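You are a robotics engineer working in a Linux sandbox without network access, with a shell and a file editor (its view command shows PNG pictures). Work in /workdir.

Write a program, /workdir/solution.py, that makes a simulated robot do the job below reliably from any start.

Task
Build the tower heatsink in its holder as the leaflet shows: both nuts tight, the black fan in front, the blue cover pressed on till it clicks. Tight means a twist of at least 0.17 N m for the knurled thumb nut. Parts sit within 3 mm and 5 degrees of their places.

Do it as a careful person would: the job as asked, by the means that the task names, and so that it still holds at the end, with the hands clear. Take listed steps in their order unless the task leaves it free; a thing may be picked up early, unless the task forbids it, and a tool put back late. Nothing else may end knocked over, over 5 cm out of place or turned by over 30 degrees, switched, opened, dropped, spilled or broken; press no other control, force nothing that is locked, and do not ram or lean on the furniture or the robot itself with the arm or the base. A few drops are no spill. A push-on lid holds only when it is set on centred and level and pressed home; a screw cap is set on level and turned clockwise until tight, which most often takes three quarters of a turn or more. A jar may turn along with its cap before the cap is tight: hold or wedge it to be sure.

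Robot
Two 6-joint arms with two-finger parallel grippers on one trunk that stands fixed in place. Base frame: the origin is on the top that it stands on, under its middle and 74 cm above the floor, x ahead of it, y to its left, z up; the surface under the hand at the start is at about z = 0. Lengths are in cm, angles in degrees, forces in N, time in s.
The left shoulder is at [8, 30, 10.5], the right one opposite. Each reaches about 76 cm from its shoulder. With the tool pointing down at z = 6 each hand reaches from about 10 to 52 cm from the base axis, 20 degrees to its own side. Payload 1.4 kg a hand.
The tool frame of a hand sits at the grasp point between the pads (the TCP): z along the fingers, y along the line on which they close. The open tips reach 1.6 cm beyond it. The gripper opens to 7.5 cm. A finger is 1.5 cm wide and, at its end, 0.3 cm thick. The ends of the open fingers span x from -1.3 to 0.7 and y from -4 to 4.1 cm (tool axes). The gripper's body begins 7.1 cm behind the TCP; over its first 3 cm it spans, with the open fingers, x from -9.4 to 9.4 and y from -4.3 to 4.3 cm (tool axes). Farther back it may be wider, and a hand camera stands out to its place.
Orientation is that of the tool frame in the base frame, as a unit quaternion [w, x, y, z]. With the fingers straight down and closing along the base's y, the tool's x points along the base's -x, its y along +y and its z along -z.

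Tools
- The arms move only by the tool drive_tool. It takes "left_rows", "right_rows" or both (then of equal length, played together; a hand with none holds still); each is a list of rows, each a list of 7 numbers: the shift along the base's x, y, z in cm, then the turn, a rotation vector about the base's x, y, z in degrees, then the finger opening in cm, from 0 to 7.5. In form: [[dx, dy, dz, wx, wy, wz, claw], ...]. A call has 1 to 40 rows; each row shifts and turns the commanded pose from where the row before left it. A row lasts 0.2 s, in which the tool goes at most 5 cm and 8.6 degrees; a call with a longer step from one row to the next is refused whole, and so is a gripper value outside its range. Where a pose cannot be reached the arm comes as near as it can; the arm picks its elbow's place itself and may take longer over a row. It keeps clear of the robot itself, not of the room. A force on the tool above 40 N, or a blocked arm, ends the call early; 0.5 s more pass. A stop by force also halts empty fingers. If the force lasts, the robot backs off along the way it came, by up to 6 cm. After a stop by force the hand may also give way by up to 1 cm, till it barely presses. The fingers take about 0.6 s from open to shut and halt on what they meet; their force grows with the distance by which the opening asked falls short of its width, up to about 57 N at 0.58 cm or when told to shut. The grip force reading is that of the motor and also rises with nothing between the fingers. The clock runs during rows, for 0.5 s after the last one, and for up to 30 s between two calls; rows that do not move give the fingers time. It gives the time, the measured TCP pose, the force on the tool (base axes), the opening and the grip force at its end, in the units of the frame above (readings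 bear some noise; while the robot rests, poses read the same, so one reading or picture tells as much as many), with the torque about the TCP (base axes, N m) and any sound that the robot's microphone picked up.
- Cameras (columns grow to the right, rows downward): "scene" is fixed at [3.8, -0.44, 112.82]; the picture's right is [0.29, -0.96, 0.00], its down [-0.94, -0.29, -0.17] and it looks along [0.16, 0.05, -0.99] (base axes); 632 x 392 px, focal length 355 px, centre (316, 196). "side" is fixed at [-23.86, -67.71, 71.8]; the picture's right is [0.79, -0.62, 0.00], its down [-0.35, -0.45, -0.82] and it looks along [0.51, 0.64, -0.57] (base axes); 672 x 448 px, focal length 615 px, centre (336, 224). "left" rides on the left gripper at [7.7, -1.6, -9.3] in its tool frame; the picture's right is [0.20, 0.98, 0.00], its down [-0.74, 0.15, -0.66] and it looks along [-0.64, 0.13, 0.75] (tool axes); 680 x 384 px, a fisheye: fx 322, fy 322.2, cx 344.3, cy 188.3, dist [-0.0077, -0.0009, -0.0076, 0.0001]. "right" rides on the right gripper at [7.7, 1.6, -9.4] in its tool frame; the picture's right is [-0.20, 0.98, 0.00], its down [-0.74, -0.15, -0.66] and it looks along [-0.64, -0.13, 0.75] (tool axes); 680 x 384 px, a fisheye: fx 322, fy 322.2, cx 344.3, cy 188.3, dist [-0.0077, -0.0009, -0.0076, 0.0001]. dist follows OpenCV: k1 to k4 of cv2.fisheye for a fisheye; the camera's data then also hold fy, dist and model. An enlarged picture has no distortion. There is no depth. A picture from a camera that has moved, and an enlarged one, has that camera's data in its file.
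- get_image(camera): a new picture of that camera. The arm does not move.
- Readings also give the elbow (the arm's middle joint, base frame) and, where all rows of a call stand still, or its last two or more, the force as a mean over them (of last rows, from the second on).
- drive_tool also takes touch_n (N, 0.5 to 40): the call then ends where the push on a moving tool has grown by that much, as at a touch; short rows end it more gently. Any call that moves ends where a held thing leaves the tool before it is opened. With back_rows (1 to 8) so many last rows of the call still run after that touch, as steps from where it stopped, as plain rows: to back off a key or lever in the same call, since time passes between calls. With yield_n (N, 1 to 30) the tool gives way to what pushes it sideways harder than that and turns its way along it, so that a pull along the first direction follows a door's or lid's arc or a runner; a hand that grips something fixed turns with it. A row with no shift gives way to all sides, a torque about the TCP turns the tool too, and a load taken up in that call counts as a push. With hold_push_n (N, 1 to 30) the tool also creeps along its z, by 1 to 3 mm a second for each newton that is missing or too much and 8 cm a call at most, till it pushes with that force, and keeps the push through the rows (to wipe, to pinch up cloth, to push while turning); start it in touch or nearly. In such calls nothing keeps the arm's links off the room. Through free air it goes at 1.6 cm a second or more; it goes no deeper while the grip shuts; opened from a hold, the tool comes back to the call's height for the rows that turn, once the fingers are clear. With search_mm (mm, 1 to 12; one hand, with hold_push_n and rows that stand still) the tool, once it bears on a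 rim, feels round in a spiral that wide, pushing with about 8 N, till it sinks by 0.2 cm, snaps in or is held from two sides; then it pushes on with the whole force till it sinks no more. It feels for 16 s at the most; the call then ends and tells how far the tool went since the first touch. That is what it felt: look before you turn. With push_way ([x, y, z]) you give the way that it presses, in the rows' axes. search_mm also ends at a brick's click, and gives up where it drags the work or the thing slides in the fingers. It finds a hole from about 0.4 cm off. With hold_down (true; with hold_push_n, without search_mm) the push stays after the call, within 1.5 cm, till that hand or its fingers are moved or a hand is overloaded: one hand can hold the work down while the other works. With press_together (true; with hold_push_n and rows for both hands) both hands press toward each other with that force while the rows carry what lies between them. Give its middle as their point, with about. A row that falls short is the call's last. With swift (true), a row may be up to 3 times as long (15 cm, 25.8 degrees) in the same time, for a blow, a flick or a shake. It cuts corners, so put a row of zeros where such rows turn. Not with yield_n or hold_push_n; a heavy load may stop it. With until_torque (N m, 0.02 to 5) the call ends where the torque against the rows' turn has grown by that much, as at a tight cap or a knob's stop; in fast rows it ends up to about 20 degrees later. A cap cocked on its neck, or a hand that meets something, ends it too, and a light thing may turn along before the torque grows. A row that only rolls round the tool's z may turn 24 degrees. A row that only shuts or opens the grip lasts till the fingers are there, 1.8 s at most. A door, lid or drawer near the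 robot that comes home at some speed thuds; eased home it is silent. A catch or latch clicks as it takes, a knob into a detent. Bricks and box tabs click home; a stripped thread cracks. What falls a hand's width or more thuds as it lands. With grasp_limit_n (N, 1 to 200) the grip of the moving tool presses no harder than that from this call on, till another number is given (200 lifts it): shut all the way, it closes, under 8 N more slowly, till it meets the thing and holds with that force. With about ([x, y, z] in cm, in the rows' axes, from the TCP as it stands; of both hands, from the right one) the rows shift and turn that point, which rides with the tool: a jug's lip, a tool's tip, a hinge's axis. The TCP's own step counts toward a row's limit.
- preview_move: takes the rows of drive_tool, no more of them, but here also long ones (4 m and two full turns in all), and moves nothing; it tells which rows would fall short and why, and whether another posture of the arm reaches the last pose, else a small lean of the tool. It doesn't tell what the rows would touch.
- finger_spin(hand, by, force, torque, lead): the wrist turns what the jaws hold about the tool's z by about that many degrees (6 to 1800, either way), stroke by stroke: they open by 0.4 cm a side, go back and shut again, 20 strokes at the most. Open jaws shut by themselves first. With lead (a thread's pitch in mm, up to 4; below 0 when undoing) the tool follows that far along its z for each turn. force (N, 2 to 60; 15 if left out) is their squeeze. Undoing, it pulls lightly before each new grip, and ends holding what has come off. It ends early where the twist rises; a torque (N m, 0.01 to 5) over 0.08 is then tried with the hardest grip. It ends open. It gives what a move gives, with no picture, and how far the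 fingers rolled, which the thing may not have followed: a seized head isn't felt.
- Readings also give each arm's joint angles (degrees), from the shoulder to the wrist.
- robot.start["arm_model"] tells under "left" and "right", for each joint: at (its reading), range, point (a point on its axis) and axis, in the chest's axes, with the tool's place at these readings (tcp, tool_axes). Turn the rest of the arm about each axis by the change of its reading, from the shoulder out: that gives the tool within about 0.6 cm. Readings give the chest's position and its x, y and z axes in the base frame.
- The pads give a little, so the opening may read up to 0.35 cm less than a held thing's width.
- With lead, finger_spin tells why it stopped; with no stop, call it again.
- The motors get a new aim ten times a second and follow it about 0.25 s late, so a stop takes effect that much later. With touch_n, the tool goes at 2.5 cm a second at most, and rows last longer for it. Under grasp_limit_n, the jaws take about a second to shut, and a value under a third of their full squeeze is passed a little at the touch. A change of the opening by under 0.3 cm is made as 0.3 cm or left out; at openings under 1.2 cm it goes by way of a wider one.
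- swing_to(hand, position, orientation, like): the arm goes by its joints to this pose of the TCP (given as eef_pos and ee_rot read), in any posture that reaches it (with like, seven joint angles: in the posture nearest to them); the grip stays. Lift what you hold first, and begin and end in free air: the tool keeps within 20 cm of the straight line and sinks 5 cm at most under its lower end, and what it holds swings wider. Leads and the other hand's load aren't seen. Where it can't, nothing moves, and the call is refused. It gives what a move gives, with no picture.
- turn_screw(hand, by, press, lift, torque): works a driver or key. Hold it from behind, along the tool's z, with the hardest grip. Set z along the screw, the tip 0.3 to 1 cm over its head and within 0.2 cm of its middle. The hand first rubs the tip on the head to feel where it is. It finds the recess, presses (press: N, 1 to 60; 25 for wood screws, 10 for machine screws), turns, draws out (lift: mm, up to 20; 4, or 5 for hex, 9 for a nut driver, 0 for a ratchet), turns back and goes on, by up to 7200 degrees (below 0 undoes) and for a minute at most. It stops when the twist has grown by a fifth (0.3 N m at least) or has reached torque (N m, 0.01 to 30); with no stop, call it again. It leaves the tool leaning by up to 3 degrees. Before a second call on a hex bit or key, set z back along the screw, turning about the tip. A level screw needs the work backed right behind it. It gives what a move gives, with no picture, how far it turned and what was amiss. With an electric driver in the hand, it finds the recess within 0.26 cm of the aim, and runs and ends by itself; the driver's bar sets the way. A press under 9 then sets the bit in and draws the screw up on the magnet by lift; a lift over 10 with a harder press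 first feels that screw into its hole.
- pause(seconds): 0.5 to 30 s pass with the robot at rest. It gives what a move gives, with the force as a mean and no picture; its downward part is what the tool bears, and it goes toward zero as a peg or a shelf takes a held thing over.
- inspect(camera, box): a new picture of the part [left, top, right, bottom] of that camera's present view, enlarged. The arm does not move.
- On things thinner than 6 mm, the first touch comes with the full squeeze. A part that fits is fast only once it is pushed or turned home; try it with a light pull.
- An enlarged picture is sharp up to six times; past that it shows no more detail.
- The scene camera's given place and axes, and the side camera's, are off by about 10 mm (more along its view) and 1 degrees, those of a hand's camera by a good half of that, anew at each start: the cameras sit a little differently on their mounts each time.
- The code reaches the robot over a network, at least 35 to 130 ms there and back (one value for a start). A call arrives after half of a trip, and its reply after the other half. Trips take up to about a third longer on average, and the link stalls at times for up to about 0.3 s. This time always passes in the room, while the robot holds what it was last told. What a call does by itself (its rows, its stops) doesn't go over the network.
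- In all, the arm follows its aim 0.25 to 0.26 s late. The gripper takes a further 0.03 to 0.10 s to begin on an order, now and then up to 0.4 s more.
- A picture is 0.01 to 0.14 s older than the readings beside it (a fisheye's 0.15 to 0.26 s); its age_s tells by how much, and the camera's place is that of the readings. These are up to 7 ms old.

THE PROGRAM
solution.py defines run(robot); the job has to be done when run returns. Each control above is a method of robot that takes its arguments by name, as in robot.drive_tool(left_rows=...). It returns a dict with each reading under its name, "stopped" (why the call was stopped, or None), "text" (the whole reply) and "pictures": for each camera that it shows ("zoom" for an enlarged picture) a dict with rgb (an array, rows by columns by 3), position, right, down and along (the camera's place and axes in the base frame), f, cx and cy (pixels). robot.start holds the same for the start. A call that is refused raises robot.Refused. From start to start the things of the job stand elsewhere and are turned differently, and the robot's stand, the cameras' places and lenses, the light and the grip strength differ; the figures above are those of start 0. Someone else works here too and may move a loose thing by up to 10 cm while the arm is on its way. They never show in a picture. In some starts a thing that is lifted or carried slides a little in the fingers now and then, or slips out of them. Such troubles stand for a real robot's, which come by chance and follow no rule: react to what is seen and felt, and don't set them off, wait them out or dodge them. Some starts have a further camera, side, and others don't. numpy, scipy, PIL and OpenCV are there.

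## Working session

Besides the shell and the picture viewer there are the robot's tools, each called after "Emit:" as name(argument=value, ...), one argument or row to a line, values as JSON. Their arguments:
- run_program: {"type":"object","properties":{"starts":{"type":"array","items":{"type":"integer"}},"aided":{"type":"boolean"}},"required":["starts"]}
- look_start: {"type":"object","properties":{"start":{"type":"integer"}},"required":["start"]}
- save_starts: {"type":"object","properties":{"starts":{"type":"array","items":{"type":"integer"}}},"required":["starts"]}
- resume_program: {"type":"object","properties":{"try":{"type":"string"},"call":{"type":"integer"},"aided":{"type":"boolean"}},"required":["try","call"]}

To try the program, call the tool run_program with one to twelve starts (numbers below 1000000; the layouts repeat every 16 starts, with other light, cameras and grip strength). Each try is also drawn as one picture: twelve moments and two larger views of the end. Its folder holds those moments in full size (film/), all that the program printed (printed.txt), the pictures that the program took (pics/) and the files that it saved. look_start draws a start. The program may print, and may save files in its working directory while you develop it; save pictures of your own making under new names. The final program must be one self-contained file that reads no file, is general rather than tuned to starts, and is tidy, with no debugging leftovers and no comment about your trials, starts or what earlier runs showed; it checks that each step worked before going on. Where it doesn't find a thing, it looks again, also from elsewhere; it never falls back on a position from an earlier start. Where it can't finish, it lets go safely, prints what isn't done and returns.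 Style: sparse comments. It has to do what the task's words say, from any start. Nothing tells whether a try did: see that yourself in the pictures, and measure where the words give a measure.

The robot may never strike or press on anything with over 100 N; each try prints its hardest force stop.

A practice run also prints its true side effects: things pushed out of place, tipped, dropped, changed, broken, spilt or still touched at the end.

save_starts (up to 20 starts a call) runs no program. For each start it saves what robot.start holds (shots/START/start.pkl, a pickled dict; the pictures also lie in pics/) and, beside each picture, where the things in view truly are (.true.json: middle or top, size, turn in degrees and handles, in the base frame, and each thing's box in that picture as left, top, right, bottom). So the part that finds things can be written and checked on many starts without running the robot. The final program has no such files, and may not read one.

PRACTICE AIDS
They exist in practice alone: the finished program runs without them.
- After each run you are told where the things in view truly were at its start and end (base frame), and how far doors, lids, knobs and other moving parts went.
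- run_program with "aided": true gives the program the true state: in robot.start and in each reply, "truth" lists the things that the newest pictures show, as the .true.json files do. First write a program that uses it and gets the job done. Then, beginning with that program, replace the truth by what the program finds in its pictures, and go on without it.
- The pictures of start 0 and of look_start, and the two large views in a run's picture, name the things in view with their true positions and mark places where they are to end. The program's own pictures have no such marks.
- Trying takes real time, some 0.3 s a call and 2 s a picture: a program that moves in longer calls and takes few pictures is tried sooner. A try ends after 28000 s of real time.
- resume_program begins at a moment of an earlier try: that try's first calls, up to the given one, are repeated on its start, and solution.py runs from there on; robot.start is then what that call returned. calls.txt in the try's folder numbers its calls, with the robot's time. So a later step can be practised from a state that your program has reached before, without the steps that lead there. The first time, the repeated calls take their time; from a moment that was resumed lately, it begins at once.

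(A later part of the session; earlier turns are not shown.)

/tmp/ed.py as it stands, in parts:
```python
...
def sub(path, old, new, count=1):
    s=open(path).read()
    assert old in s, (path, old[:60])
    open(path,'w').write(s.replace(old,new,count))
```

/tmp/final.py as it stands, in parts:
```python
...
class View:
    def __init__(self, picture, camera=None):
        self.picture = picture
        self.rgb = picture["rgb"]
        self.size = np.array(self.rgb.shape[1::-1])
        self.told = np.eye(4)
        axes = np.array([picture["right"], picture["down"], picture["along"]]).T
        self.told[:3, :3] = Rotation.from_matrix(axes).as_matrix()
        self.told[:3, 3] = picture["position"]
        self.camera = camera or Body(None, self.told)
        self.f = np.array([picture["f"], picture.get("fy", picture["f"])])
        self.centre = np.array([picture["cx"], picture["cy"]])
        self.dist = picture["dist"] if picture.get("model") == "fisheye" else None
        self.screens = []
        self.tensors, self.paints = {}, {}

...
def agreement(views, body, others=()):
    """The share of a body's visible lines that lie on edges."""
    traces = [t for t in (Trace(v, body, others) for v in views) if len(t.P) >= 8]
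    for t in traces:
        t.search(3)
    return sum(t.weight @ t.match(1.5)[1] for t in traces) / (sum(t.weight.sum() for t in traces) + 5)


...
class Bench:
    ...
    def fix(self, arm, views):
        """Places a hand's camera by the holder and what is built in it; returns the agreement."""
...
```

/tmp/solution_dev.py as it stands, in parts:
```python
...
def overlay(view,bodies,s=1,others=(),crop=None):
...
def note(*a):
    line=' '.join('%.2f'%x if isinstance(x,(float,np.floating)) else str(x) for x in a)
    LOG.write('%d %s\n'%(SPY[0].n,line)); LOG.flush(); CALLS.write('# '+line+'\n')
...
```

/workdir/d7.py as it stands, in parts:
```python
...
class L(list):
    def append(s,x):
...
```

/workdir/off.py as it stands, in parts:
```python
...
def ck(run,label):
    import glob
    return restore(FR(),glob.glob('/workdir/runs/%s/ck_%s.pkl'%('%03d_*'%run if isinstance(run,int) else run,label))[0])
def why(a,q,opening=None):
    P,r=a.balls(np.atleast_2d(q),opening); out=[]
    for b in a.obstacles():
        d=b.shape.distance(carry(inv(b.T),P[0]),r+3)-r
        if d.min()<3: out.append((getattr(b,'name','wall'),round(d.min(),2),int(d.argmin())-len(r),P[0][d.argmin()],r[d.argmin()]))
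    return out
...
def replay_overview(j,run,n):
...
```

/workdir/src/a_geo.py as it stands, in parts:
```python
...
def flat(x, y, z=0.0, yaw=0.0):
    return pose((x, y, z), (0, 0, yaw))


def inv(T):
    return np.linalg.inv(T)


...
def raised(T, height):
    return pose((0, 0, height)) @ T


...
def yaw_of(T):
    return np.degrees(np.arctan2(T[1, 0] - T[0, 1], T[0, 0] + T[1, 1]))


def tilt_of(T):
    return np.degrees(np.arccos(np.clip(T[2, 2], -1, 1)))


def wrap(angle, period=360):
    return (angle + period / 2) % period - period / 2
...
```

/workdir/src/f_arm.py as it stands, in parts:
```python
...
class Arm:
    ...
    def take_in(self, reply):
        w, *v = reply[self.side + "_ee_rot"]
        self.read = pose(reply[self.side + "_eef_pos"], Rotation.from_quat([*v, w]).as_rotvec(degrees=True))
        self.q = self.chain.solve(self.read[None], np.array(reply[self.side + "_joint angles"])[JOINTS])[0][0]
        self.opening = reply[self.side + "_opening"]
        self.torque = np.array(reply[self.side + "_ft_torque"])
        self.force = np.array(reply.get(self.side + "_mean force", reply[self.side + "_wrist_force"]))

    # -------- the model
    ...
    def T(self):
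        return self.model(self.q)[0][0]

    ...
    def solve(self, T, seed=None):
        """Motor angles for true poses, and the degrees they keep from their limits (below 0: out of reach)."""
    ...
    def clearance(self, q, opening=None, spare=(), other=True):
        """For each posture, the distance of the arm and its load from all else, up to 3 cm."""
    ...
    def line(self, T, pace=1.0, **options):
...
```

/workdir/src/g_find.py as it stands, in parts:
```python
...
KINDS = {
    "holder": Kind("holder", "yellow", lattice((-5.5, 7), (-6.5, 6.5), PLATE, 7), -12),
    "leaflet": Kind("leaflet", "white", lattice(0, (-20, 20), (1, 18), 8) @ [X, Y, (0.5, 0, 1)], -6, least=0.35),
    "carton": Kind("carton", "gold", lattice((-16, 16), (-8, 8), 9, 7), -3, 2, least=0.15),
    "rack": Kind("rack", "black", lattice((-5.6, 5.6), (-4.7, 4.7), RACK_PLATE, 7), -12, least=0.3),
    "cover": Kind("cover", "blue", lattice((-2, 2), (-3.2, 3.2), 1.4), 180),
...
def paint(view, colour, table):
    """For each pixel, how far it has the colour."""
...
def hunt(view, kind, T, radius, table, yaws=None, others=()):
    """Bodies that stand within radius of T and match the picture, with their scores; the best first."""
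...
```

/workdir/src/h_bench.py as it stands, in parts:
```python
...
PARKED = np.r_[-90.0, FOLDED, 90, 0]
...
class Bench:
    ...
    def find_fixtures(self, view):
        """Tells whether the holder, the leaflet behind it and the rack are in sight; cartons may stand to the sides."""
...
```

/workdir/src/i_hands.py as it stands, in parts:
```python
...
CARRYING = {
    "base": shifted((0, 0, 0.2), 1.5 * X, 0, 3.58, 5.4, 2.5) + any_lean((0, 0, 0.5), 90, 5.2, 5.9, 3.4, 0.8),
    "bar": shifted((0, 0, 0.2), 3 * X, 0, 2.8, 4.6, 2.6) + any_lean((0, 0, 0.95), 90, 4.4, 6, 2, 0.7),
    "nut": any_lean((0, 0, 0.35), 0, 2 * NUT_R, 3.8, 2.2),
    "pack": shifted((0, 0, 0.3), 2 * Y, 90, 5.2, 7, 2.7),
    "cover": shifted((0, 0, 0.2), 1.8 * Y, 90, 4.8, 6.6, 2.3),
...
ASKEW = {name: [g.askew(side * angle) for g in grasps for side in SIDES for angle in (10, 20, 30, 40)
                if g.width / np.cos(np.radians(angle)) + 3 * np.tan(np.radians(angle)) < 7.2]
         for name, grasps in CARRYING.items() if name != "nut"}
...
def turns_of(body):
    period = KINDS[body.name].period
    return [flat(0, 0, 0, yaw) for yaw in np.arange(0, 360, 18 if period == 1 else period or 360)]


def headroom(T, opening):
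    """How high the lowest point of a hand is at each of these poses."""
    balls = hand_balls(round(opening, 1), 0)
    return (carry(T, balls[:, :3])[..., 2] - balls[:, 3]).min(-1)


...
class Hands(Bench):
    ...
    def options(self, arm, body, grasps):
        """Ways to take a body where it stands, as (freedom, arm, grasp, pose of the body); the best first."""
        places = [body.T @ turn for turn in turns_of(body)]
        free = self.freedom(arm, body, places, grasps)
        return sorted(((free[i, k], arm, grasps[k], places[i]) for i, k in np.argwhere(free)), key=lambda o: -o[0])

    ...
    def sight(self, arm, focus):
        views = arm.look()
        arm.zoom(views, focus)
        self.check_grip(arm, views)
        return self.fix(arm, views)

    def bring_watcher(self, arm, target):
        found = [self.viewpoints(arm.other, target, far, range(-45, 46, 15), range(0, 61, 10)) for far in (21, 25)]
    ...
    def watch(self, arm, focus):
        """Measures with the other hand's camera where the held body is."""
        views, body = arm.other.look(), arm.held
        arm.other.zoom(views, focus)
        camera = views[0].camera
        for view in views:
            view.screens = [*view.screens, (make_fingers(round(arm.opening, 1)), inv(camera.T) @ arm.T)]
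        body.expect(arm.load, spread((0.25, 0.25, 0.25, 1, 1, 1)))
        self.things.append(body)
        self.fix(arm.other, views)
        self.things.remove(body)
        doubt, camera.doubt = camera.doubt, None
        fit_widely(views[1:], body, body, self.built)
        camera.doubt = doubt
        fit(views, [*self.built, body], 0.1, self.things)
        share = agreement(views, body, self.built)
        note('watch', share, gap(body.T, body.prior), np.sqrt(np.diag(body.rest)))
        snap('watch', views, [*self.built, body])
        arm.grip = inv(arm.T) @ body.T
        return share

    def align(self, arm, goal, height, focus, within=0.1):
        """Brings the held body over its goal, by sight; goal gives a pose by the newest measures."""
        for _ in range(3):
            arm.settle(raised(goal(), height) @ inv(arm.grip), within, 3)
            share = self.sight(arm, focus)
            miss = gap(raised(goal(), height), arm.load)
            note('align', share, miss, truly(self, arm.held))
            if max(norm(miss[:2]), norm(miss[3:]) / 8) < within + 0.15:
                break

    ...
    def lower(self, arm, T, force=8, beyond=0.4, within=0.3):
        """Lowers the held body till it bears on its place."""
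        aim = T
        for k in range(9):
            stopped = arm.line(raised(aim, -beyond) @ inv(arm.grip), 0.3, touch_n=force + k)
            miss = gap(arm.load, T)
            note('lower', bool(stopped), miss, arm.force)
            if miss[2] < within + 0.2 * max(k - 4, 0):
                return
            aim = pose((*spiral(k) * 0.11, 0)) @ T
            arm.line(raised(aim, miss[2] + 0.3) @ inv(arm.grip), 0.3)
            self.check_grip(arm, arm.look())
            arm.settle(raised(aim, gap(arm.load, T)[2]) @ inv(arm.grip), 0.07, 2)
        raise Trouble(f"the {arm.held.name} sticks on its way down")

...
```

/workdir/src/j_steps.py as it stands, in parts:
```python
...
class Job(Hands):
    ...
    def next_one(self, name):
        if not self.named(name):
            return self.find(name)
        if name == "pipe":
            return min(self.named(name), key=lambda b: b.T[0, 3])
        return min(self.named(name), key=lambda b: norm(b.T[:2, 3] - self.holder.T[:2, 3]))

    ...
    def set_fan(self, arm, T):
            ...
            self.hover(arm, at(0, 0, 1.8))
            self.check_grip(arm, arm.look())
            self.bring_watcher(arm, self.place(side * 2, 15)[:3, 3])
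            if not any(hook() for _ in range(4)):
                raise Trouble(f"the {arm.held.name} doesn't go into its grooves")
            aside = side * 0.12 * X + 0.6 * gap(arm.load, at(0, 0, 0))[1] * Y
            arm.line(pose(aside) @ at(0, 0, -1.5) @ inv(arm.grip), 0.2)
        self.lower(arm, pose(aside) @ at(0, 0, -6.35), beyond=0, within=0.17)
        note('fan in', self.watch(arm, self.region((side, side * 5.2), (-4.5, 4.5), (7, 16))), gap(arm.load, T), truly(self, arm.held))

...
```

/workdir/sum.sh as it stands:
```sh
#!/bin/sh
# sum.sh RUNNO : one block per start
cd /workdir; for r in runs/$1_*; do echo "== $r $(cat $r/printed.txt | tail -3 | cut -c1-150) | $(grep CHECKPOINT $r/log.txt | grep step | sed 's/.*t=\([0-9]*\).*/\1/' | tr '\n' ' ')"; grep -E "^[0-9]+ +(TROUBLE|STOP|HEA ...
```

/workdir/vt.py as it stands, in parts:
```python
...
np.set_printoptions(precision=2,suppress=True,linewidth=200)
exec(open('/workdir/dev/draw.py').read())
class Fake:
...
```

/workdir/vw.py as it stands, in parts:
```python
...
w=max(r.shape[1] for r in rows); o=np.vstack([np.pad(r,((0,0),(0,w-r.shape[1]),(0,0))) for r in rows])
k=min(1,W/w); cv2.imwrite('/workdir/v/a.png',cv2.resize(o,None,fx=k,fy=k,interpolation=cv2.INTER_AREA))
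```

```bash
cd /workdir; cat > /tmp/e.py <<'E'
exec(open('/workdir/ed.py').read())
sub('src/i_hands.py','''            share = self.sight(arm, focus)
''','''            self.sight(arm, focus)
''')
sub('src/i_hands.py',"note('align', share, miss,","note('align', miss,")
sub('src/i_hands.py','''        return self.fix(arm, views)

    def bring''','''        self.fix(arm, views)

    def bring''')
sub('src/i_hands.py','''            stopped = arm.line(raised(aim, -beyond)''','''            arm.line(raised(aim, -beyond)''')
sub('src/i_hands.py',"note('lower', bool(stopped), miss,","note('lower', miss,")
sub('src/i_hands.py','''        share = agreement(views, body, self.built)
        note('watch', share, gap''','''        note('watch', agreement(views, body, self.built), gap''')
sub('src/i_hands.py','''        arm.grip = inv(arm.T) @ body.T
        return share
''','''        arm.grip = inv(arm.T) @ body.T
''')
sub('src/a_geo.py','''def tilt_of(T):
    return np.degrees(np.arccos(np.clip(T[2, 2], -1, 1)))


''','')
sub('src/d_fit.py','''        self.picture = picture
''','''        self.picture = picture  # dev
''')
sub('src/f_arm.py','''reply[self.side + "_wrist_force"]))
''','''reply[self.side + "_wrist_force"]))  # dev
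''')
s=open('/workdir/src/j_steps.py').read()
s=''.join(l for l in s.splitlines(True) if "note('fan in'" not in l)
open('/workdir/src/j_steps.py','w').write(s)
open('/workdir/dev/draw.py','a').write('''
def tilt_of(T):
    return np.degrees(np.arccos(np.clip(T[2, 2], -1, 1)))
''')
E
python3 /tmp/e.py; python3 final.py; python3 lint.py; head -20 vt.py; ./build.sh dev/t.py; ./dd.sh "[11]" "[12]"; df -h /workdir | tail -1; du -sh runs
```

```text
2218 lines; longest 120
unused def run
undefined set()
import glob,sys,time
from tools import *
for f in sorted(glob.glob('/workdir/src/[a-y]_*.py')): exec(compile(open(f).read(),f,'exec'))
np.set_printoptions(precision=2,suppress=True,linewidth=200)
exec(open('/workdir/dev/draw.py').read())
class Fake:
    def __init__(s,st): s.start=load(st)

== 11 ok   cpu 47 rows 3354 relays ['bar', 'pack', 'white', 'black', 'cover'] spans [52, 56]
     rrt ['3 2.20', '5 2.20', '1 2.20', '1 2.20', '1 2.20']
     TIGHT pack f2/travel/swing -0.18 [('wall', -0.18, -29)]
     TIGHT white fan f2/line/lower 0.15 [('pack', 0.15, -208)]
     TIGHT black fan f2/line/lower 0.15 [('pack', 0.15, -374)]
== 12 ok   cpu 47 rows 3112 relays ['bar', 'white', 'black', 'cover'] spans [50, 56]
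     rrt ['3 2.20', '6 2.20', '3 2.20', '1 2.20', '1 2.20', '1 2.20', '1 2.20', '1 2.20', '1 2.20']
     TIGHT white fan f2/line/lower 0.15 [('pack', 0.15, -208)]
     TIGHT black fan f2/line/lower 0.15 [('pack', 0.15, -374)]/dev/vda        252G   12G   70G  15% /
9.9G	runs
```

Emit:
run_program(
  starts=[27,28,29,30,31,32],
)

```text
start 27: the program ran to its end; ended at 1079 s after 487 calls; force stops 0; side effects: none; picture: runs/048_start27/film.png
truly, at the start (base frame, cm): copper base block middle [26.8, 19.5, 1.6], turned -121.0 degrees; looped heat pipe middle [40.6, 18.5, 7.0], turned -90.0 degrees; looped heat pipe middle [44.4, 18.5, 7.0], turned -90.0 degrees; looped heat pipe middle [48.4, 18.5, 7.0], turned -90.0 degrees; clamp bar middle [58.4, 25.6, 0.9], turned 130.0 degrees; fin pack middle [16.9, -27.7, 1.0], turned 17.0 degrees; fin pack middle [20.5, -6.6, 1.0], turned 42.0 degrees; fin pack middle [29.0, -24.7, 1.0], turned 92.0 degrees; fin pack middle [30.6, -39.0, 1.0], turned -97.0 degrees; slide-on fan middle [43.7, -24.0, 4.2], turned -88.0 degrees; slide-on fan middle [51.8, -36.5, 4.2], turned 3.0 degrees; knurled thumb nut middle [17.6, 1.2, 0.7], turned -97.0 degrees; knurled thumb nut middle [29.6, 3.2, 0.7], turned 108.0 degrees; top cover middle [42.1, 4.1, 0.7], turned -116.0 degrees; carton middle [48.0, 43.5, 4.5], turned 0.0 degrees; tower heatsink leaflet middle [61.2, -6.0, 13.3], turned -92.0 degrees
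truly, at the end (base frame, cm): copper base block middle [37.0, -10.5, 2.4], turned 89.0 degrees; looped heat pipe middle [38.5, -10.5, 7.6], turned -90.0 degrees; looped heat pipe middle [37.0, -10.5, 7.6], turned -90.0 degrees; looped heat pipe middle [35.5, -10.5, 7.6], turned -90.0 degrees; clamp bar middle [37.0, -10.4, 3.1], turned -91.0 degrees; fin pack middle [16.9, -27.7, 1.0], turned 17.0 degrees; fin pack middle [37.0, -10.5, 7.8], turned 90.0 degrees; fin pack middle [37.0, -10.5, 5.8], turned 90.0 degrees; fin pack middle [30.6, -39.0, 1.0], turned -97.0 degrees; slide-on fan middle [43.7, -24.0, 4.2], turned -88.0 degrees; slide-on fan middle [51.8, -36.5, 4.2], turned 3.0 degrees; knurled thumb nut middle [41.2, -10.6, 3.7], turned -108.0 degrees; knurled thumb nut middle [32.8, -10.4, 3.7], turned 89.0 degrees; top cover middle [42.1, 4.1, 0.7], turned -116.0 degrees; carton middle [48.0, -59.5, 4.5], turned 0.0 degrees; carton middle [48.0, 43.5, 4.5], turned 0.0 degrees
Stopped: no hand can take the pack. Not done: the fin packs, the white fan, the black fan, the cover, pressing the cover on

start 28: the program ran to its end; ended at 1618 s after 807 calls; force stops 0; side effects: none; picture: runs/048_start28/film.png
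truly, at the start (base frame, cm): copper base block middle [22.4, -8.2, 1.6], turned -16.0 degrees; looped heat pipe middle [40.6, 18.5, 7.0], turned -90.0 degrees; looped heat pipe middle [44.4, 18.5, 7.0], turned -90.0 degrees; looped heat pipe middle [48.4, 18.5, 7.0], turned -90.0 degrees; clamp bar middle [23.4, 13.6, 0.9], turned -64.0 degrees; fin pack middle [20.1, -21.6, 1.0], turned 2.0 degrees; fin pack middle [26.3, -41.6, 1.0], turned 58.0 degrees; fin pack middle [34.5, -24.6, 1.0], turned 163.0 degrees; fin pack middle [37.5, -35.2, 1.0], turned 45.0 degrees; slide-on fan middle [46.4, -23.9, 4.2], turned -92.0 degrees; slide-on fan middle [49.1, -43.9, 4.2], turned -70.0 degrees; knurled thumb nut middle [33.8, 9.8, 0.7], turned -94.0 degrees; knurled thumb nut middle [29.6, 2.9, 0.7], turned -101.0 degrees; top cover middle [43.8, 2.5, 0.7], turned -105.0 degrees; carton middle [48.0, 43.5, 4.5], turned 0.0 degrees; tower heatsink leaflet middle [60.7, -10.0, 13.3], turned -89.0 degrees
truly, at the end (base frame, cm): copper base block middle [37.0, -10.5, 2.4], turned -91.0 degrees; looped heat pipe middle [38.5, -10.5, 7.6], turned -90.0 degrees; looped heat pipe middle [37.0, -10.5, 7.6], turned -90.0 degrees; looped heat pipe middle [35.5, -10.5, 7.6], turned -90.0 degrees; clamp bar middle [37.1, -10.5, 3.1], turned -90.0 degrees; fin pack middle [37.0, -10.5, 7.8], turned 90.0 degrees; fin pack middle [37.0, -10.5, 11.8], turned 90.0 degrees; fin pack middle [37.0, -10.5, 5.8], turned -90.0 degrees; fin pack middle [37.0, -10.5, 9.8], turned 90.0 degrees; slide-on fan middle [33.6, -10.5, 8.9], turned -90.0 degrees; slide-on fan middle [40.3, -10.5, 8.9], turned 90.0 degrees; knurled thumb nut middle [41.2, -10.5, 3.7], turned 123.0 degrees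; knurled thumb nut middle [32.8, -10.4, 3.7], turned -116.0 degrees; top cover middle [37.0, -10.5, 13.5], turned -90.0 degrees; carton middle [48.0, -59.5, 4.5], turned 0.0 degrees; carton middle [48.0, 43.5, 4.5], turned 0.0 degrees
The heatsink is built.

start 29: the program ran to its end; ended at 1652 s after 786 calls; force stops 0; side effects: none; picture: runs/048_start29/film.png
truly, at the start (base frame, cm): copper base block middle [13.0, 6.9, 1.6], turned 51.0 degrees; looped heat pipe middle [40.6, 18.5, 7.0], turned -90.0 degrees; looped heat pipe middle [44.4, 18.5, 7.0], turned -90.0 degrees; looped heat pipe middle [48.4, 18.5, 7.0], turned -90.0 degrees; clamp bar middle [19.8, 26.7, 0.9], turned -16.0 degrees; fin pack middle [38.7, -36.6, 1.0], turned 166.0 degrees; fin pack middle [19.7, -14.0, 1.0], turned 95.0 degrees; fin pack middle [31.8, -23.5, 1.0], turned -38.0 degrees; fin pack middle [20.2, -31.5, 1.0], turned -119.0 degrees; slide-on fan middle [45.9, -26.0, 4.2], turned -105.0 degrees; slide-on fan middle [52.5, -41.8, 4.2], turned 122.0 degrees; knurled thumb nut middle [16.1, -0.6, 0.7], turned -104.0 degrees; knurled thumb nut middle [28.8, 5.8, 0.7], turned -100.0 degrees; top cover middle [41.7, 2.5, 0.7], turned -97.0 degrees; carton middle [48.0, 43.5, 4.5], turned 0.0 degrees; tower heatsink leaflet middle [62.0, -11.7, 13.3], turned -90.0 degrees
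truly, at the end (base frame, cm): copper base block middle [37.0, -10.5, 2.4], turned 89.0 degrees; looped heat pipe middle [38.5, -10.5, 7.6], turned -90.0 degrees; looped heat pipe middle [37.0, -10.5, 7.6], turned -90.0 degrees; looped heat pipe middle [35.5, -10.5, 7.6], turned -90.0 degrees; clamp bar middle [37.0, -10.5, 3.1], turned 89.0 degrees; fin pack middle [37.0, -10.5, 9.8], turned -90.0 degrees; fin pack middle [37.0, -10.5, 7.8], turned 90.0 degrees; fin pack middle [37.0, -10.5, 5.8], turned 90.0 degrees; fin pack middle [37.0, -10.5, 11.8], turned -90.0 degrees; slide-on fan middle [33.7, -10.6, 8.9], turned -90.0 degrees; slide-on fan middle [40.3, -10.5, 8.9], turned 90.0 degrees; knurled thumb nut middle [41.2, -10.6, 3.7], turned -117.0 degrees; knurled thumb nut middle [32.8, -10.4, 3.7], turned -125.0 degrees; top cover middle [37.0, -10.5, 13.5], turned -90.0 degrees; carton middle [48.0, 43.5, 4.5], turned 0.0 degrees
The heatsink is built.

start 30: the program ran to its end; ended at 1625 s after 746 calls; force stops 0; side effects: none; picture: runs/048_start30/film.png
truly, at the start (base frame, cm): copper base block middle [10.6, 10.9, 1.6], turned 82.0 degrees; looped heat pipe middle [35.6, 23.5, 7.0], turned -90.0 degrees; looped heat pipe middle [39.4, 23.5, 7.0], turned -90.0 degrees; looped heat pipe middle [43.4, 23.5, 7.0], turned -90.0 degrees; clamp bar middle [22.7, 29.9, 0.9], turned 95.0 degrees; fin pack middle [12.2, -2.3, 1.0], turned 16.0 degrees; fin pack middle [26.5, -38.0, 1.0], turned -55.0 degrees; fin pack middle [23.2, -22.2, 1.0], turned 150.0 degrees; fin pack middle [48.1, -31.7, 1.0], turned -26.0 degrees; slide-on fan middle [33.9, -23.3, 4.2], turned -112.0 degrees; slide-on fan middle [35.9, -35.9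, 4.2], turned -81.0 degrees; knurled thumb nut middle [32.3, 13.4, 0.7], turned -128.0 degrees; knurled thumb nut middle [19.9, 11.1, 0.7], turned -101.0 degrees; top cover middle [39.6, 11.5, 0.7], turned -100.0 degrees; carton middle [43.0, 48.5, 4.5], turned 0.0 degrees; carton middle [43.0, -54.5, 4.5], turned 0.0 degrees
truly, at the end (base frame, cm): copper base block middle [32.0, -5.5, 2.4], turned 89.0 degrees; looped heat pipe middle [33.5, -5.5, 7.6], turned -90.0 degrees; looped heat pipe middle [32.0, -5.5, 7.6], turned -90.0 degrees; looped heat pipe middle [30.5, -5.5, 7.6], turned -90.0 degrees; clamp bar middle [32.0, -5.5, 3.1], turned 89.0 degrees; fin pack middle [32.0, -5.5, 7.8], turned 90.0 degrees; fin pack middle [32.0, -5.5, 11.8], turned 90.0 degrees; fin pack middle [32.0, -5.5, 5.8], turned -90.0 degrees; fin pack middle [32.0, -5.5, 9.8], turned 90.0 degrees; slide-on fan middle [28.6, -5.5, 8.9], turned -90.0 degrees; slide-on fan middle [35.3, -5.6, 8.9], turned 90.0 degrees; knurled thumb nut middle [27.8, -5.4, 3.7], turned 64.0 degrees; knurled thumb nut middle [36.2, -5.6, 3.7], turned 93.0 degrees; top cover middle [32.0, -5.5, 13.5], turned -90.0 degrees; carton middle [43.0, -54.5, 4.5], turned 0.0 degrees; carton middle [43.0, 48.5, 4.5], turned 0.0 degrees
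The heatsink is built.

start 31: the program ran to its end; ended at 285 s after 134 calls; force stops 0; side effects: none; picture: runs/048_start31/film.png
truly, at the start (base frame, cm): copper base block middle [38.3, 28.8, 1.6], turned -60.0 degrees; looped heat pipe middle [40.6, 18.5, 7.0], turned -90.0 degrees; looped heat pipe middle [44.4, 18.5, 7.0], turned -90.0 degrees; looped heat pipe middle [48.4, 18.5, 7.0], turned -90.0 degrees; clamp bar middle [16.1, 20.9, 0.9], turned -132.0 degrees; fin pack middle [36.6, -32.7, 1.0], turned -115.0 degrees; fin pack middle [19.2, -12.7, 1.0], turned 123.0 degrees; fin pack middle [37.2, -44.4, 1.0], turned -62.0 degrees; fin pack middle [21.6, -28.4, 1.0], turned -75.0 degrees; slide-on fan middle [46.8, -23.1, 4.2], turned -109.0 degrees; slide-on fan middle [47.9, -37.9, 4.2], turned -10.0 degrees; knurled thumb nut middle [34.9, 13.0, 0.7], turned -118.0 degrees; knurled thumb nut middle [25.6, -4.3, 0.7], turned -18.0 degrees; top cover middle [43.1, 3.7, 0.7], turned -18.0 degrees; carton middle [48.0, 43.5, 4.5], turned 0.0 degrees; carton middle [48.0, -59.5, 4.5], turned 0.0 degrees
truly, at the end (base frame, cm): copper base block middle [37.0, -10.5, 2.4], turned 90.0 degrees; looped heat pipe middle [40.6, 18.5, 7.0], turned -90.0 degrees; looped heat pipe middle [44.4, 18.5, 7.0], turned -90.0 degrees; looped heat pipe middle [48.4, 18.5, 7.0], turned -90.0 degrees; clamp bar middle [16.1, 20.9, 0.9], turned -132.0 degrees; fin pack middle [36.6, -32.7, 1.0], turned -115.0 degrees; fin pack middle [19.2, -12.7, 1.0], turned 123.0 degrees; fin pack middle [37.2, -44.4, 1.0], turned -62.0 degrees; fin pack middle [21.6, -28.4, 1.0], turned -75.0 degrees; slide-on fan middle [46.8, -23.1, 4.2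], turned -109.0 degrees; slide-on fan middle [47.9, -37.9, 4.2], turned -10.0 degrees; knurled thumb nut middle [34.9, 13.0, 0.7], turned -118.0 degrees; knurled thumb nut middle [25.6, -4.3, 0.7], turned -18.0 degrees; top cover middle [43.1, 3.7, 0.7], turned -18.0 degrees
Stopped: the pipe is nowhere to be seen. Not done: the pipes, the clamp bar, the front nut, the back nut, the fin packs, the white fan, the black fan, the cover, pressing the cover on

start 32: the program ran to its end; ended at 1512 s after 729 calls; force stops 0; side effects: none; picture: runs/048_start32/film.png
truly, at the start (base frame, cm): copper base block middle [20.2, 19.7, 1.6], turned 83.0 degrees; looped heat pipe middle [35.6, 23.5, 7.0], turned -90.0 degrees; looped heat pipe middle [39.4, 23.5, 7.0], turned -90.0 degrees; looped heat pipe middle [43.4, 23.5, 7.0], turned -90.0 degrees; clamp bar middle [57.2, 28.4, 0.9], turned -167.0 degrees; fin pack middle [25.2, -30.9, 1.0], turned 106.0 degrees; fin pack middle [8.5, -11.4, 1.0], turned 6.0 degrees; fin pack middle [53.1, -31.6, 1.0], turned -105.0 degrees; fin pack middle [21.5, -17.6, 1.0], turned -111.0 degrees; slide-on fan middle [37.9, -19.7, 4.2], turned 29.0 degrees; slide-on fan middle [38.3, -33.8, 4.2], turned -71.0 degrees; knurled thumb nut middle [14.6, 1.5, 0.7], turned 15.0 degrees; knurled thumb nut middle [24.0, 6.4, 0.7], turned -154.0 degrees; top cover middle [38.4, 11.3, 0.7], turned -107.0 degrees; carton middle [43.0, 48.5, 4.5], turned 0.0 degrees; carton middle [43.0, -54.5, 4.5], turned 0.0 degrees
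truly, at the end (base frame, cm): copper base block middle [32.0, -5.5, 2.4], turned 89.0 degrees; looped heat pipe middle [33.5, -5.5, 7.6], turned -90.0 degrees; looped heat pipe middle [32.0, -5.5, 7.6], turned -90.0 degrees; looped heat pipe middle [30.5, -5.5, 7.6], turned -90.0 degrees; clamp bar middle [32.1, -5.4, 3.1], turned -91.0 degrees; fin pack middle [32.0, -5.5, 9.8], turned -90.0 degrees; fin pack middle [32.0, -5.5, 7.8], turned 90.0 degrees; fin pack middle [32.1, -5.5, 11.8], turned -90.0 degrees; fin pack middle [32.0, -5.5, 5.8], turned -90.0 degrees; slide-on fan middle [28.7, -5.5, 8.9], turned -90.0 degrees; slide-on fan middle [35.3, -5.5, 8.9], turned 90.0 degrees; knurled thumb nut middle [36.2, -5.6, 3.7], turned 14.0 degrees; knurled thumb nut middle [27.8, -5.4, 3.7], turned 179.0 degrees; top cover middle [32.0, -5.5, 13.5], turned -90.0 degrees; carton middle [43.0, 48.5, 4.5], turned 0.0 degrees; carton middle [43.0, -54.5, 4.5], turned 0.0 degrees
The heatsink is built.
```

```bash
cd /workdir; ./sum.sh 048; echo; tail -12 runs/048_start27/log.txt | cut -c1-220; echo; sed 's/array//g; s/np.float64//g' runs/048_start31/log.txt | cut -c1-260 | grep -v "fix "| tail -40
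```

```text
== runs/048_start27 Stopped: no hand can take the pack. Not done: the fin packs, the white fan, the black fan, the cover, pressing the cover on | 86 141 184 228 273 370 660 974 1024 1067 
486 TROUBLE no hand can take the pack;486 TROUBLE no hand can take the pack;486 TROUBLE no hand can take the pack;486 TROUBLE no hand can take the pack;486 TROUBLE no hand can take the pack;486 TROUBLE no hand can take the pack;486 TROUBLE no hand can take the pack;486 TROUBLE no hand can take the pack;486 GAVE UP no hand can take the pack;

== runs/048_start28 The heatsink is built. | 88 137 184 244 320 394 744 1089 1136 1216 1271 1319 1423 1495 1593 1613 
174 SLID;185 SLID;805 HEARD snap;

== runs/048_start29 The heatsink is built. | 105 165 206 246 295 385 738 1068 1121 1245 1290 1332 1479 1540 1626 1647 
49 find bar ((.73), ([20.12, 26.67]));738 SLID;784 HEARD snap;

== runs/048_start30 The heatsink is built. | 86 168 220 268 313 424 779 1097 1146 1240 1316 1364 1439 1511 1598 1619 
744 HEARD snap;

== runs/048_start31 Stopped: the pipe is nowhere to be seen. Not done: the pipes, the clamp bar, the front nut, the back nut, the fin packs, the white fan, the black fan, | 82 171 
106 find pipe;114 find pipe;116 find pipe;118 find pipe;120 find pipe;122 find pipe;125 find pipe;127 find pipe;129 find pipe;131 find pipe;133 find pipe;133 GAVE UP the pipe is nowhere to be seen;

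== runs/048_start32 The heatsink is built. | 84 129 177 216 260 368 660 975 1021 1070 1120 1214 1279 1400 1490 1506 
192 SLID;539 STOP (right hand): the held thing left the tool; the commanded pos;539 TROUBLE the pack slipped out of the fingers;541 slipped at [ 46.92 -30.49 10.97];548 find pack ((.73), ([ 51.15, -30.56]));701 SLID;727 HEARD snap;


482 lower [-0.04 -0.05 -0.07  0.01 -0.25  0.21] [-0.9  0.1  0.8]
486 seated pack 0.57 0.57 [-0.01 -0.02 -0.02  0.18 -0.    0.17] 
486 CHECKPOINT step09 t=1067 real=1230 cpu=91 rss=300
486 TROUBLE no hand can take the pack
486 TROUBLE no hand can take the pack
486 TROUBLE no hand can take the pack
486 TROUBLE no hand can take the pack
486 TROUBLE no hand can take the pack
486 TROUBLE no hand can take the pack
486 TROUBLE no hand can take the pack
486 TROUBLE no hand can take the pack
486 GAVE UP no hand can take the pack

11 [('leaflet', ([54.21, -5.22]), 1), ('carton', ([48.84, 43.46]), 0), ('carton', ([ 49.32, -59.7 ]), 0), ('rack', ([ 18.97, -52.61]), 14), ('cover', ([44.14,  3.63]), 73), ('base', ([39.21, 28.64]), 30), ('nut', ([26.65, -4.52]), 0), ('nut', ([35.83, 12.79]),
42 CHECKPOINT step00 t=82 real=102 cpu=25 rss=318
42 relay base left 0.92 0 [19.45  3.82  0.  ] [  -0.   -0. -120.] True 0 45
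46 study base 0.62 0.62 [ 0.01  0.03 -0.   -0.    0.    0.02]
48 study base 0.48 0.48 [ 0.14  0.12  0.   -0.   -0.    0.29]
51 grasp miss [ 0.07 -0.01 -0.08 -0.21 -0.28 -0.05]
52 width 3.55 3.58
54 grip base 0.40 [ 0.07  0.02 -0.05 -0.11  0.14 -0.12] 0.41 [ 0.12  0.03 -0.1  -0.34  0.28 -0.07]
57 lower [-0.06  0.04  0.   -0.3   0.16 -0.02] [1.5 0.6 4.8]
60 study base 0.57 0.57 [ 0.   -0.1   0.   -0.   -0.   -0.36]
63 study base 0.65 0.65 [-0.02 -0.01 -0.    0.   -0.    0.56]
66 study base 0.67 0.67 [ 0.1   0.06  0.   -0.   -0.   -0.01]
70 grasp miss [-0.04 -0.04 -0.12  0.13 -0.12 -0.28]
71 width 5.14 5.20
73 grip base 0.54 [ 0.04 -0.   -0.04 -0.01 -0.34  0.06] 0.54 [ 0.04 -0.   -0.04  0.03 -0.55  0.09]
73 CHECKPOINT held1 t=143 real=158 cpu=33 rss=318
77 grip base 0.58 [ 0.04  0.02 -0.05  0.01 -0.28  0.07] 0.58 [ 0.04  0.02 -0.05  0.02 -0.35  0.09]
77 align [-0.08 -0.1   0.44 -0.48 -0.26 -0.2 ] 
83 grip base 0.61 [ 0.05  0.02 -0.04  0.08  0.07  0.07] 0.61 [ 0.07  0.03 -0.06  0.34  0.68  0.28]
83 align [ 0.04  0.1   0.06 -0.38 -0.08  0.05] 
88 feed [ 0.    0.   -0.08] [ 0.04  0.05 -0.16 -0.03 -0.03 -0.12] [-0.24  0.38  0.37]
89 feed [-0.04 -0.05 -0.08] [ 0.05  0.05 -0.17 -0.03 -0.03 -0.12] [-0.25  0.59  0.13]
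90 feed [-0.14 -0.05 -0.08] [-0.07 -0.05 -0.4  -0.11  0.02 -0.29] [ 1.56 -1.31 -0.71]
91 lower [ 0.01  0.02 -0.06 -0.03 -0.03 -0.12] [-0.87  1.55  1.45]
95 seated base 0.58 0.58 [-0.02 -0.04  0.01 -0.56  0.1  -0.2 ] 
95 CHECKPOINT step01 t=171 real=192 cpu=37 rss=318
95 relay pipe right 0.05 0 [31.14  7.09  0.32] [-115.7     0.    137.89] True 0 40
99 study pipe 0
106 find pipe
114 find pipe
116 find pipe
118 find pipe
120 find pipe
122 find pipe
125 find pipe
127 find pipe
129 find pipe
131 find pipe
133 find pipe
133 GAVE UP the pipe is nowhere to be seen
```

```bash
cd /workdir; grep -h "survey" runs/04[1-8]_*/log.txt | sed 's/ cover.*//' | cut -c1-120 | tail -30; cat d11.py; ls runs/048_start31/pics | head -20
```

```text
11 survey rack 0.69
11 survey
11 survey base 0.69
11 survey nut 0.86
11 survey nut 0.86
11 survey pack 0.90
11 survey pack 0.88
11 survey pack 0.87
11 survey pack 0.87
11 survey bar 0.78
11 survey black fan 0.63
11 survey white fan 0.77
11 survey holder 0.76 leaflet 0.65 carton 0.70 carton 0.32 rack 0.58
11 survey holder 0.77 leaflet 0.75 carton 0.81 carton 0.74 rack 0.59
11 survey holder 0.72 leaflet 0.75 carton 0.56 carton 0.53 rack 0.58
11 survey holder 0.69 leaflet 0.53 carton 0.72 carton 0.61 rack 0.63
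11 survey holder 0.62 leaflet 0.71 carton 0.53 carton 0.64 rack 0.57
11 survey holder 0.70 leaflet 0.74 carton 0.48 carton 0.46 rack 0.48
11 survey holder 0.56 leaflet 0.64 carton 0.58 carton 0.45 rack 0.57
11 survey holder 0.76 leaflet 0.83 carton 0.68 carton 0.76 rack 0.62
11 survey holder 0.62 leaflet 0.71 carton 0.53 carton 0.64 rack 0.58
11 survey holder 0.69 leaflet 0.76 carton 0.59 carton 0.59 rack 0.65
11 survey holder 0.73 leaflet 0.75 carton 0.60 carton 0.24 rack 0.59
11 survey holder 0.77 leaflet 0.61 carton 0.21 carton 0.34 rack 0.59
11 survey holder 0.74 leaflet 0.62 carton 0.54 carton 0.57 rack 0.66
11 survey holder 0.77 leaflet 0.59 carton 0.69 carton 0.62 rack 0.62
11 survey holder 0.74 leaflet 0.70 carton 0.79 carton 0.54 rack 0.53
11 survey holder 0.66 leaflet 0.57 carton 0.62 carton 0.45 rack 0.66
11 survey holder 0.73 leaflet 0.82 carton 0.71 carton 0.72 rack 0.58
11 survey holder 0.77 leaflet 0.76 carton 0.68 carton 0.51 rack 0.59
exec(open('/workdir/off.py').read())
import sys
for run in sys.argv[1:]:
    j=ck(run,'step00'); j.scene_fix=np.eye(4); j.things=[]; j.built=[]; j.walls=[j.top]
    for a in j.arms: a.q=PARKED
    v=replay_overview(j,run,7); j.overview=lambda:v; t=time.time(); print(run,end=' ')
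    j.survey(); h=j.holder.T[:2,3]
    print('   ',*['%s %s %.0f'%(b.name,b.T[:2,3]-h,yaw_of(b.T)) for b in j.things if b.name in('leaflet','carton','rack')],len(j.things),'%.0fs'%(time.time()-t))
000_left.json
000_left.png
000_right.json
000_right.png
000_scene.json
000_scene.png
000_side.json
000_side.png
007_scene.json
007_scene.png
008_zoom.json
008_zoom.png
009_zoom.json
009_zoom.png
010_zoom.json
010_zoom.png
011_zoom.json
011_zoom.png
012_zoom.json
012_zoom.png
```

```bash
cd /workdir; grep survey runs/048_start31/log.txt; cat > /tmp/x2.py <<'E'
exec(open('/workdir/off.py').read())
run='048_start31'
j=ck(run,'step00'); things=j.things; j.scene_fix=np.eye(4); j.things=[]; j.built=[]; j.walls=[j.top]
for a in j.arms: a.q=PARKED
v=replay_overview(j,run,7)
j.find_fixtures(v)
im=overlay(v,j.things,1)
blk=(paint(v,'black',j.table)*255).astype(np.uint8)
cv2.imwrite('/workdir/v/a.png',np.vstack([im[...,::-1],np.dstack([blk]*3)]))
for b in hunt(v,KINDS['rack'],flat(45,18.5),4,j.table): print(b.score,b.T[:2,3])
E
python3 /tmp/x2.py
```

```text
11 survey holder 0.73 leaflet 0.82 carton 0.71 carton 0.72 rack 0.58 cover 0.83 base 0.74 nut 0.85 nut 0.82 pack 0.87 pack 0.85 pack 0.83 pack 0.83 bar 0.77 black fan 0.69 white fan 0.76
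0.6426730548732189 [46.03 17.71]
```

View /workdir/v/a.png

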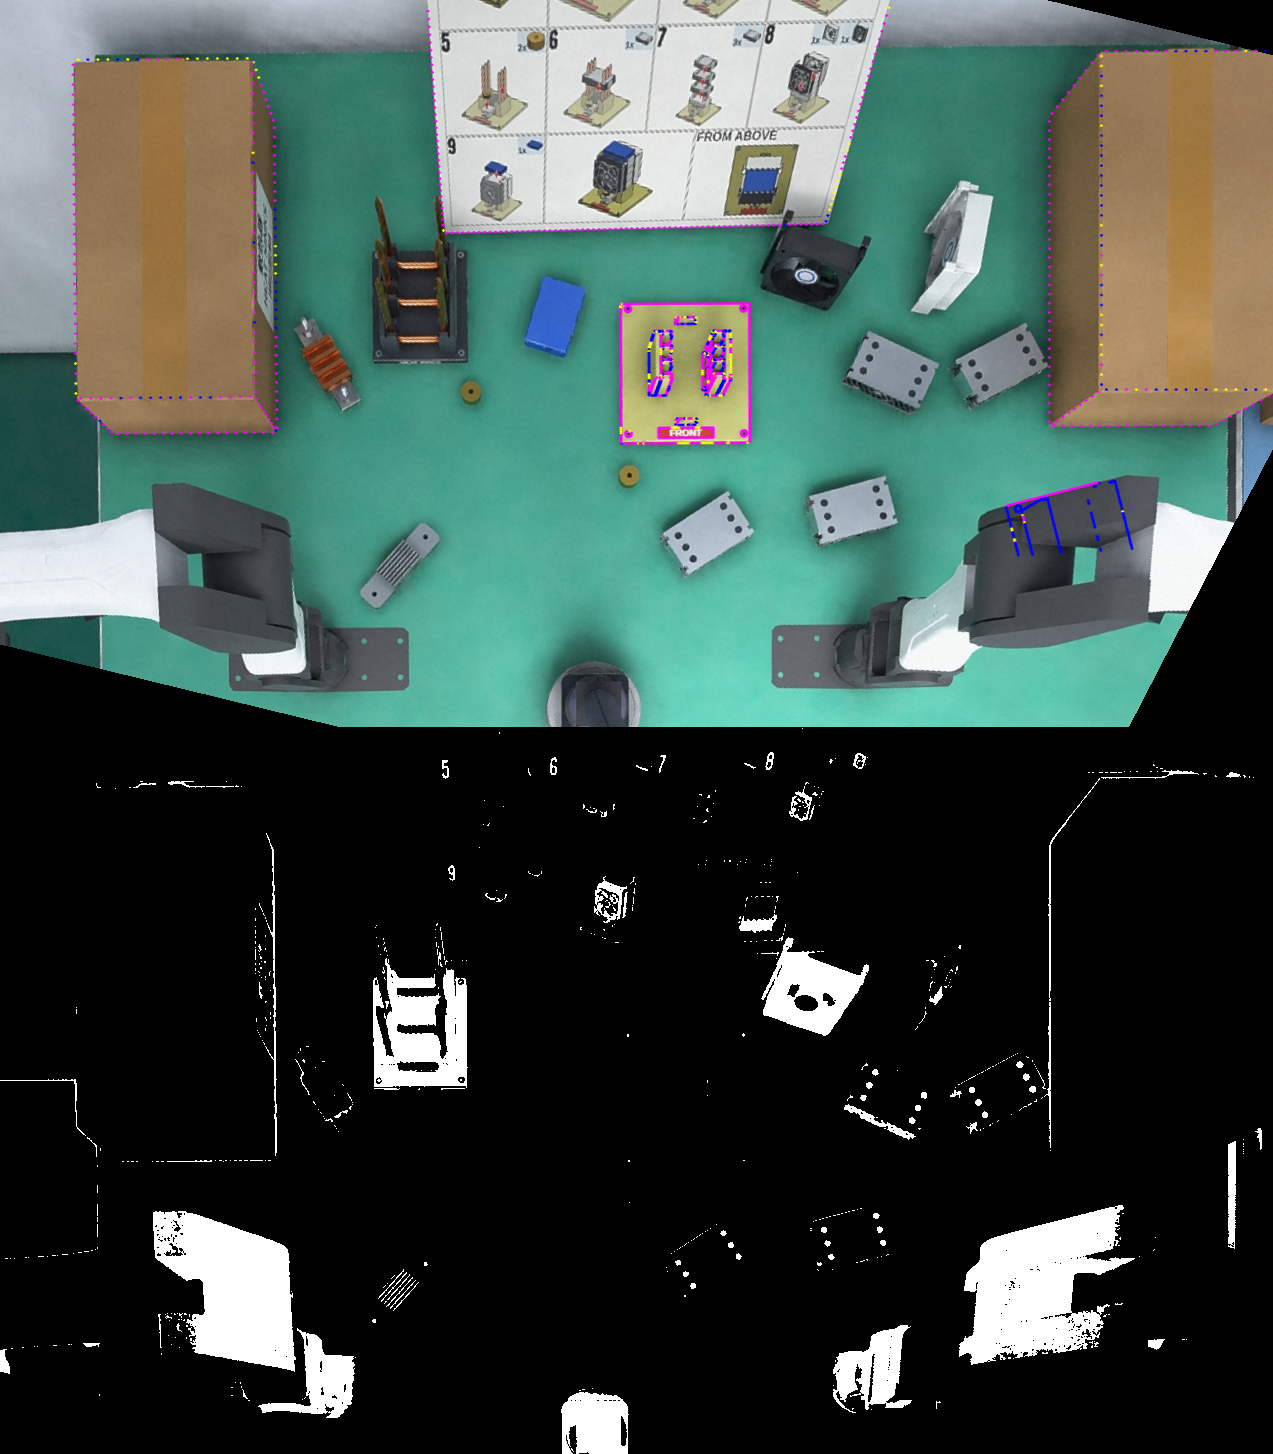

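```bash
cd /workdir; cat > /tmp/x3.py <<'E'
exec(open('/workdir/off.py').read())
j=ck('048_start27','step09'); 
b=j.next_one('pack'); print(b.T[:3,3],yaw_of(b.T), j.stand.T[:3,3], j.right.errors[:12], j.left.errors[:12])
for a in j.arms:
  for nm_,gs in (('carry',CARRYING['pack']),('askew',ASKEW['pack'])):
    print(a.side,nm_,[(round(o[0],2),o[2].pitch) for o in j.options(a,b,gs)[:5]])
    rows=[]
    for t in turns_of(b):
        for g in gs:
            P=b.T@t
            Ts=[P@g.T,P@g.before,raised(P@g.T,3.5)]
            q,room=a.solve(Ts); c=a.clearance(q,g.opening,[b,j.top],other=False)
            rows.append((min((room.min()-3)/12,c.min()-.25),room.min(),c.min(),g.pitch,yaw_of(P),headroom(Ts[0],g.opening),q[c.argmin()],g,q[room.argmin()]))
    rows=[r for r in rows if r[5]>-.1]
    rows.sort(key=lambda r:-r[0])
    for r in rows[:4]: print('   ',np.array(r[:6]),r[8],[(n,float(d),k,p) for n,d,k,p,_ in why(a,r[6],r[7].opening) if n!='pack' and k<-2 and p[2]>1.5][:3])
print(j.right.chain.range)
E
python3 /tmp/x3.py
```

```text
[ 16.27 -29.67   0.  ] 106.78258248576286 [ 1.17 -1.83  0.  ] [ 0.01 -0.62  0.83  3.61  1.4  -0.57  0.42  0.    0.6   1.17 -1.83 -0.22] [ 0.37  0.51  0.75  1.76  1.14 -2.59  0.34 -0.13  0.23  0.81 -2.29 -0.13]
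left carry []
    [ -8.5  -99.    -2.94  20.   106.78   0.3 ] [ 77.99  71.88  15.    85.26  67.54 -81.17] [('wall', -2.94, -139, array([ 10.67, -29.73,   9.87]))]
    [ -8.5  -99.    -5.85 -20.   106.78   0.3 ] [ 89.85  75.28  15.    88.7  106.8  -70.99] [('wall', -5.85, -8, array([  6.59, -28.23,  14.65]))]
    [ -8.5  -99.    -5.92 -15.   106.78   0.3 ] [ 88.56  74.43  15.    87.91 102.07 -72.37] [('wall', -5.92, -138, array([  7.2 , -30.85,   6.76]))]
    [ -8.5  -99.    -6.07 -10.   106.78   0.3 ] [ 87.19  73.7   15.    87.23  97.28 -73.69] [('wall', -6.07, -138, array([  7.56, -31.05,   7.63]))]
left askew []
    [ -8.5  -99.    -4.1   20.   106.78   0.3 ] [ 78.    72.03  15.    88.53  67.5  -91.83] [('wall', -4.1, -138, array([  9.97, -30.73,   9.79]))]
    [ -8.5  -99.    -3.88  20.   106.78   0.3 ] [  78.06   72.21   15.     91.73   68.11 -102.44] [('wall', -3.88, -138, array([  8.69, -29.08,   9.6 ]))]
    [ -8.5  -99.    -2.29  20.   106.78   0.3 ] [ 78.02  71.74  15.    82.03  68.21 -70.52] [('wall', 2.17, -374, array([ 13.8 , -20.81,   1.67])), ('wall', -2.29, -139, array([ 11.78, -30.5 ,  13.01]))]
    [ -8.5  -99.    -2.16  20.   106.78   0.3 ] [ 78.1   71.63  15.    78.98  69.51 -59.96] [('wall', -2.16, -24, array([ 12.4 , -28.81,  10.94]))]
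right carry []
    [ -2.27  19.37  -2.02 -20.   -73.22   0.3 ] [ 15.15  -1.06 128.68  68.63  88.78  -1.12] [('wall', -2.02, -9, array([ 13.52, -28.46,  15.35]))]
    [ -2.9   19.03  -2.65 -20.   -73.22   0.3 ] [ 14.99  -5.51 132.82  68.97  88.83  -1.27] [('wall', -2.65, -9, array([ 11.6 , -29.03,  15.35]))]
    [ -2.9   18.24  -2.65 -20.   -73.22   0.3 ] [ 14.79 -10.17 136.72  69.76  88.9   -1.46] [('wall', -2.65, -9, array([  9.69, -29.61,  15.35]))]
    [ -3.38  21.5   -3.13 -15.   -73.22   0.3 ] [ 15.03  -6.47 131.2   66.5   88.66  -1.24] [('wall', -3.13, -9, array([ 12.29, -28.83,  14.87]))]
right askew []
    [ -0.7   19.55  -0.45 -20.   -73.22   0.3 ] [  6.14  -1.57 129.23  68.45  85.08   9.24] [('wall', -0.45, -9, array([ 13.99, -26.7 ,  15.35]))]
    [ -1.53  19.39  -1.28 -20.   -73.22   0.3 ] [ 10.65  -1.11 128.77  68.61  86.93   4.05] [('wall', -1.28, -9, array([ 13.68, -27.56,  15.35]))]
    [ -1.58  21.61  -1.33 -15.   -73.22   0.3 ] [  6.65  -6.96 131.66  66.39  85.72  10.01] [('wall', -1.33, -9, array([ 12.72, -26.67,  14.87]))]
    [ -2.43  23.54  -2.18 -10.   -73.22   0.3 ] [  7.27 -12.48 134.12  64.46  86.44  10.84] [('wall', -2.18, -9, array([ 11.49, -26.64,  14.29]))]
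[[-148.  173.]
 [ -88.  118.]
 [   2.  175.]
 [ -88.   88.]
 [   2.  178.]
 [-118.  118.]]
```

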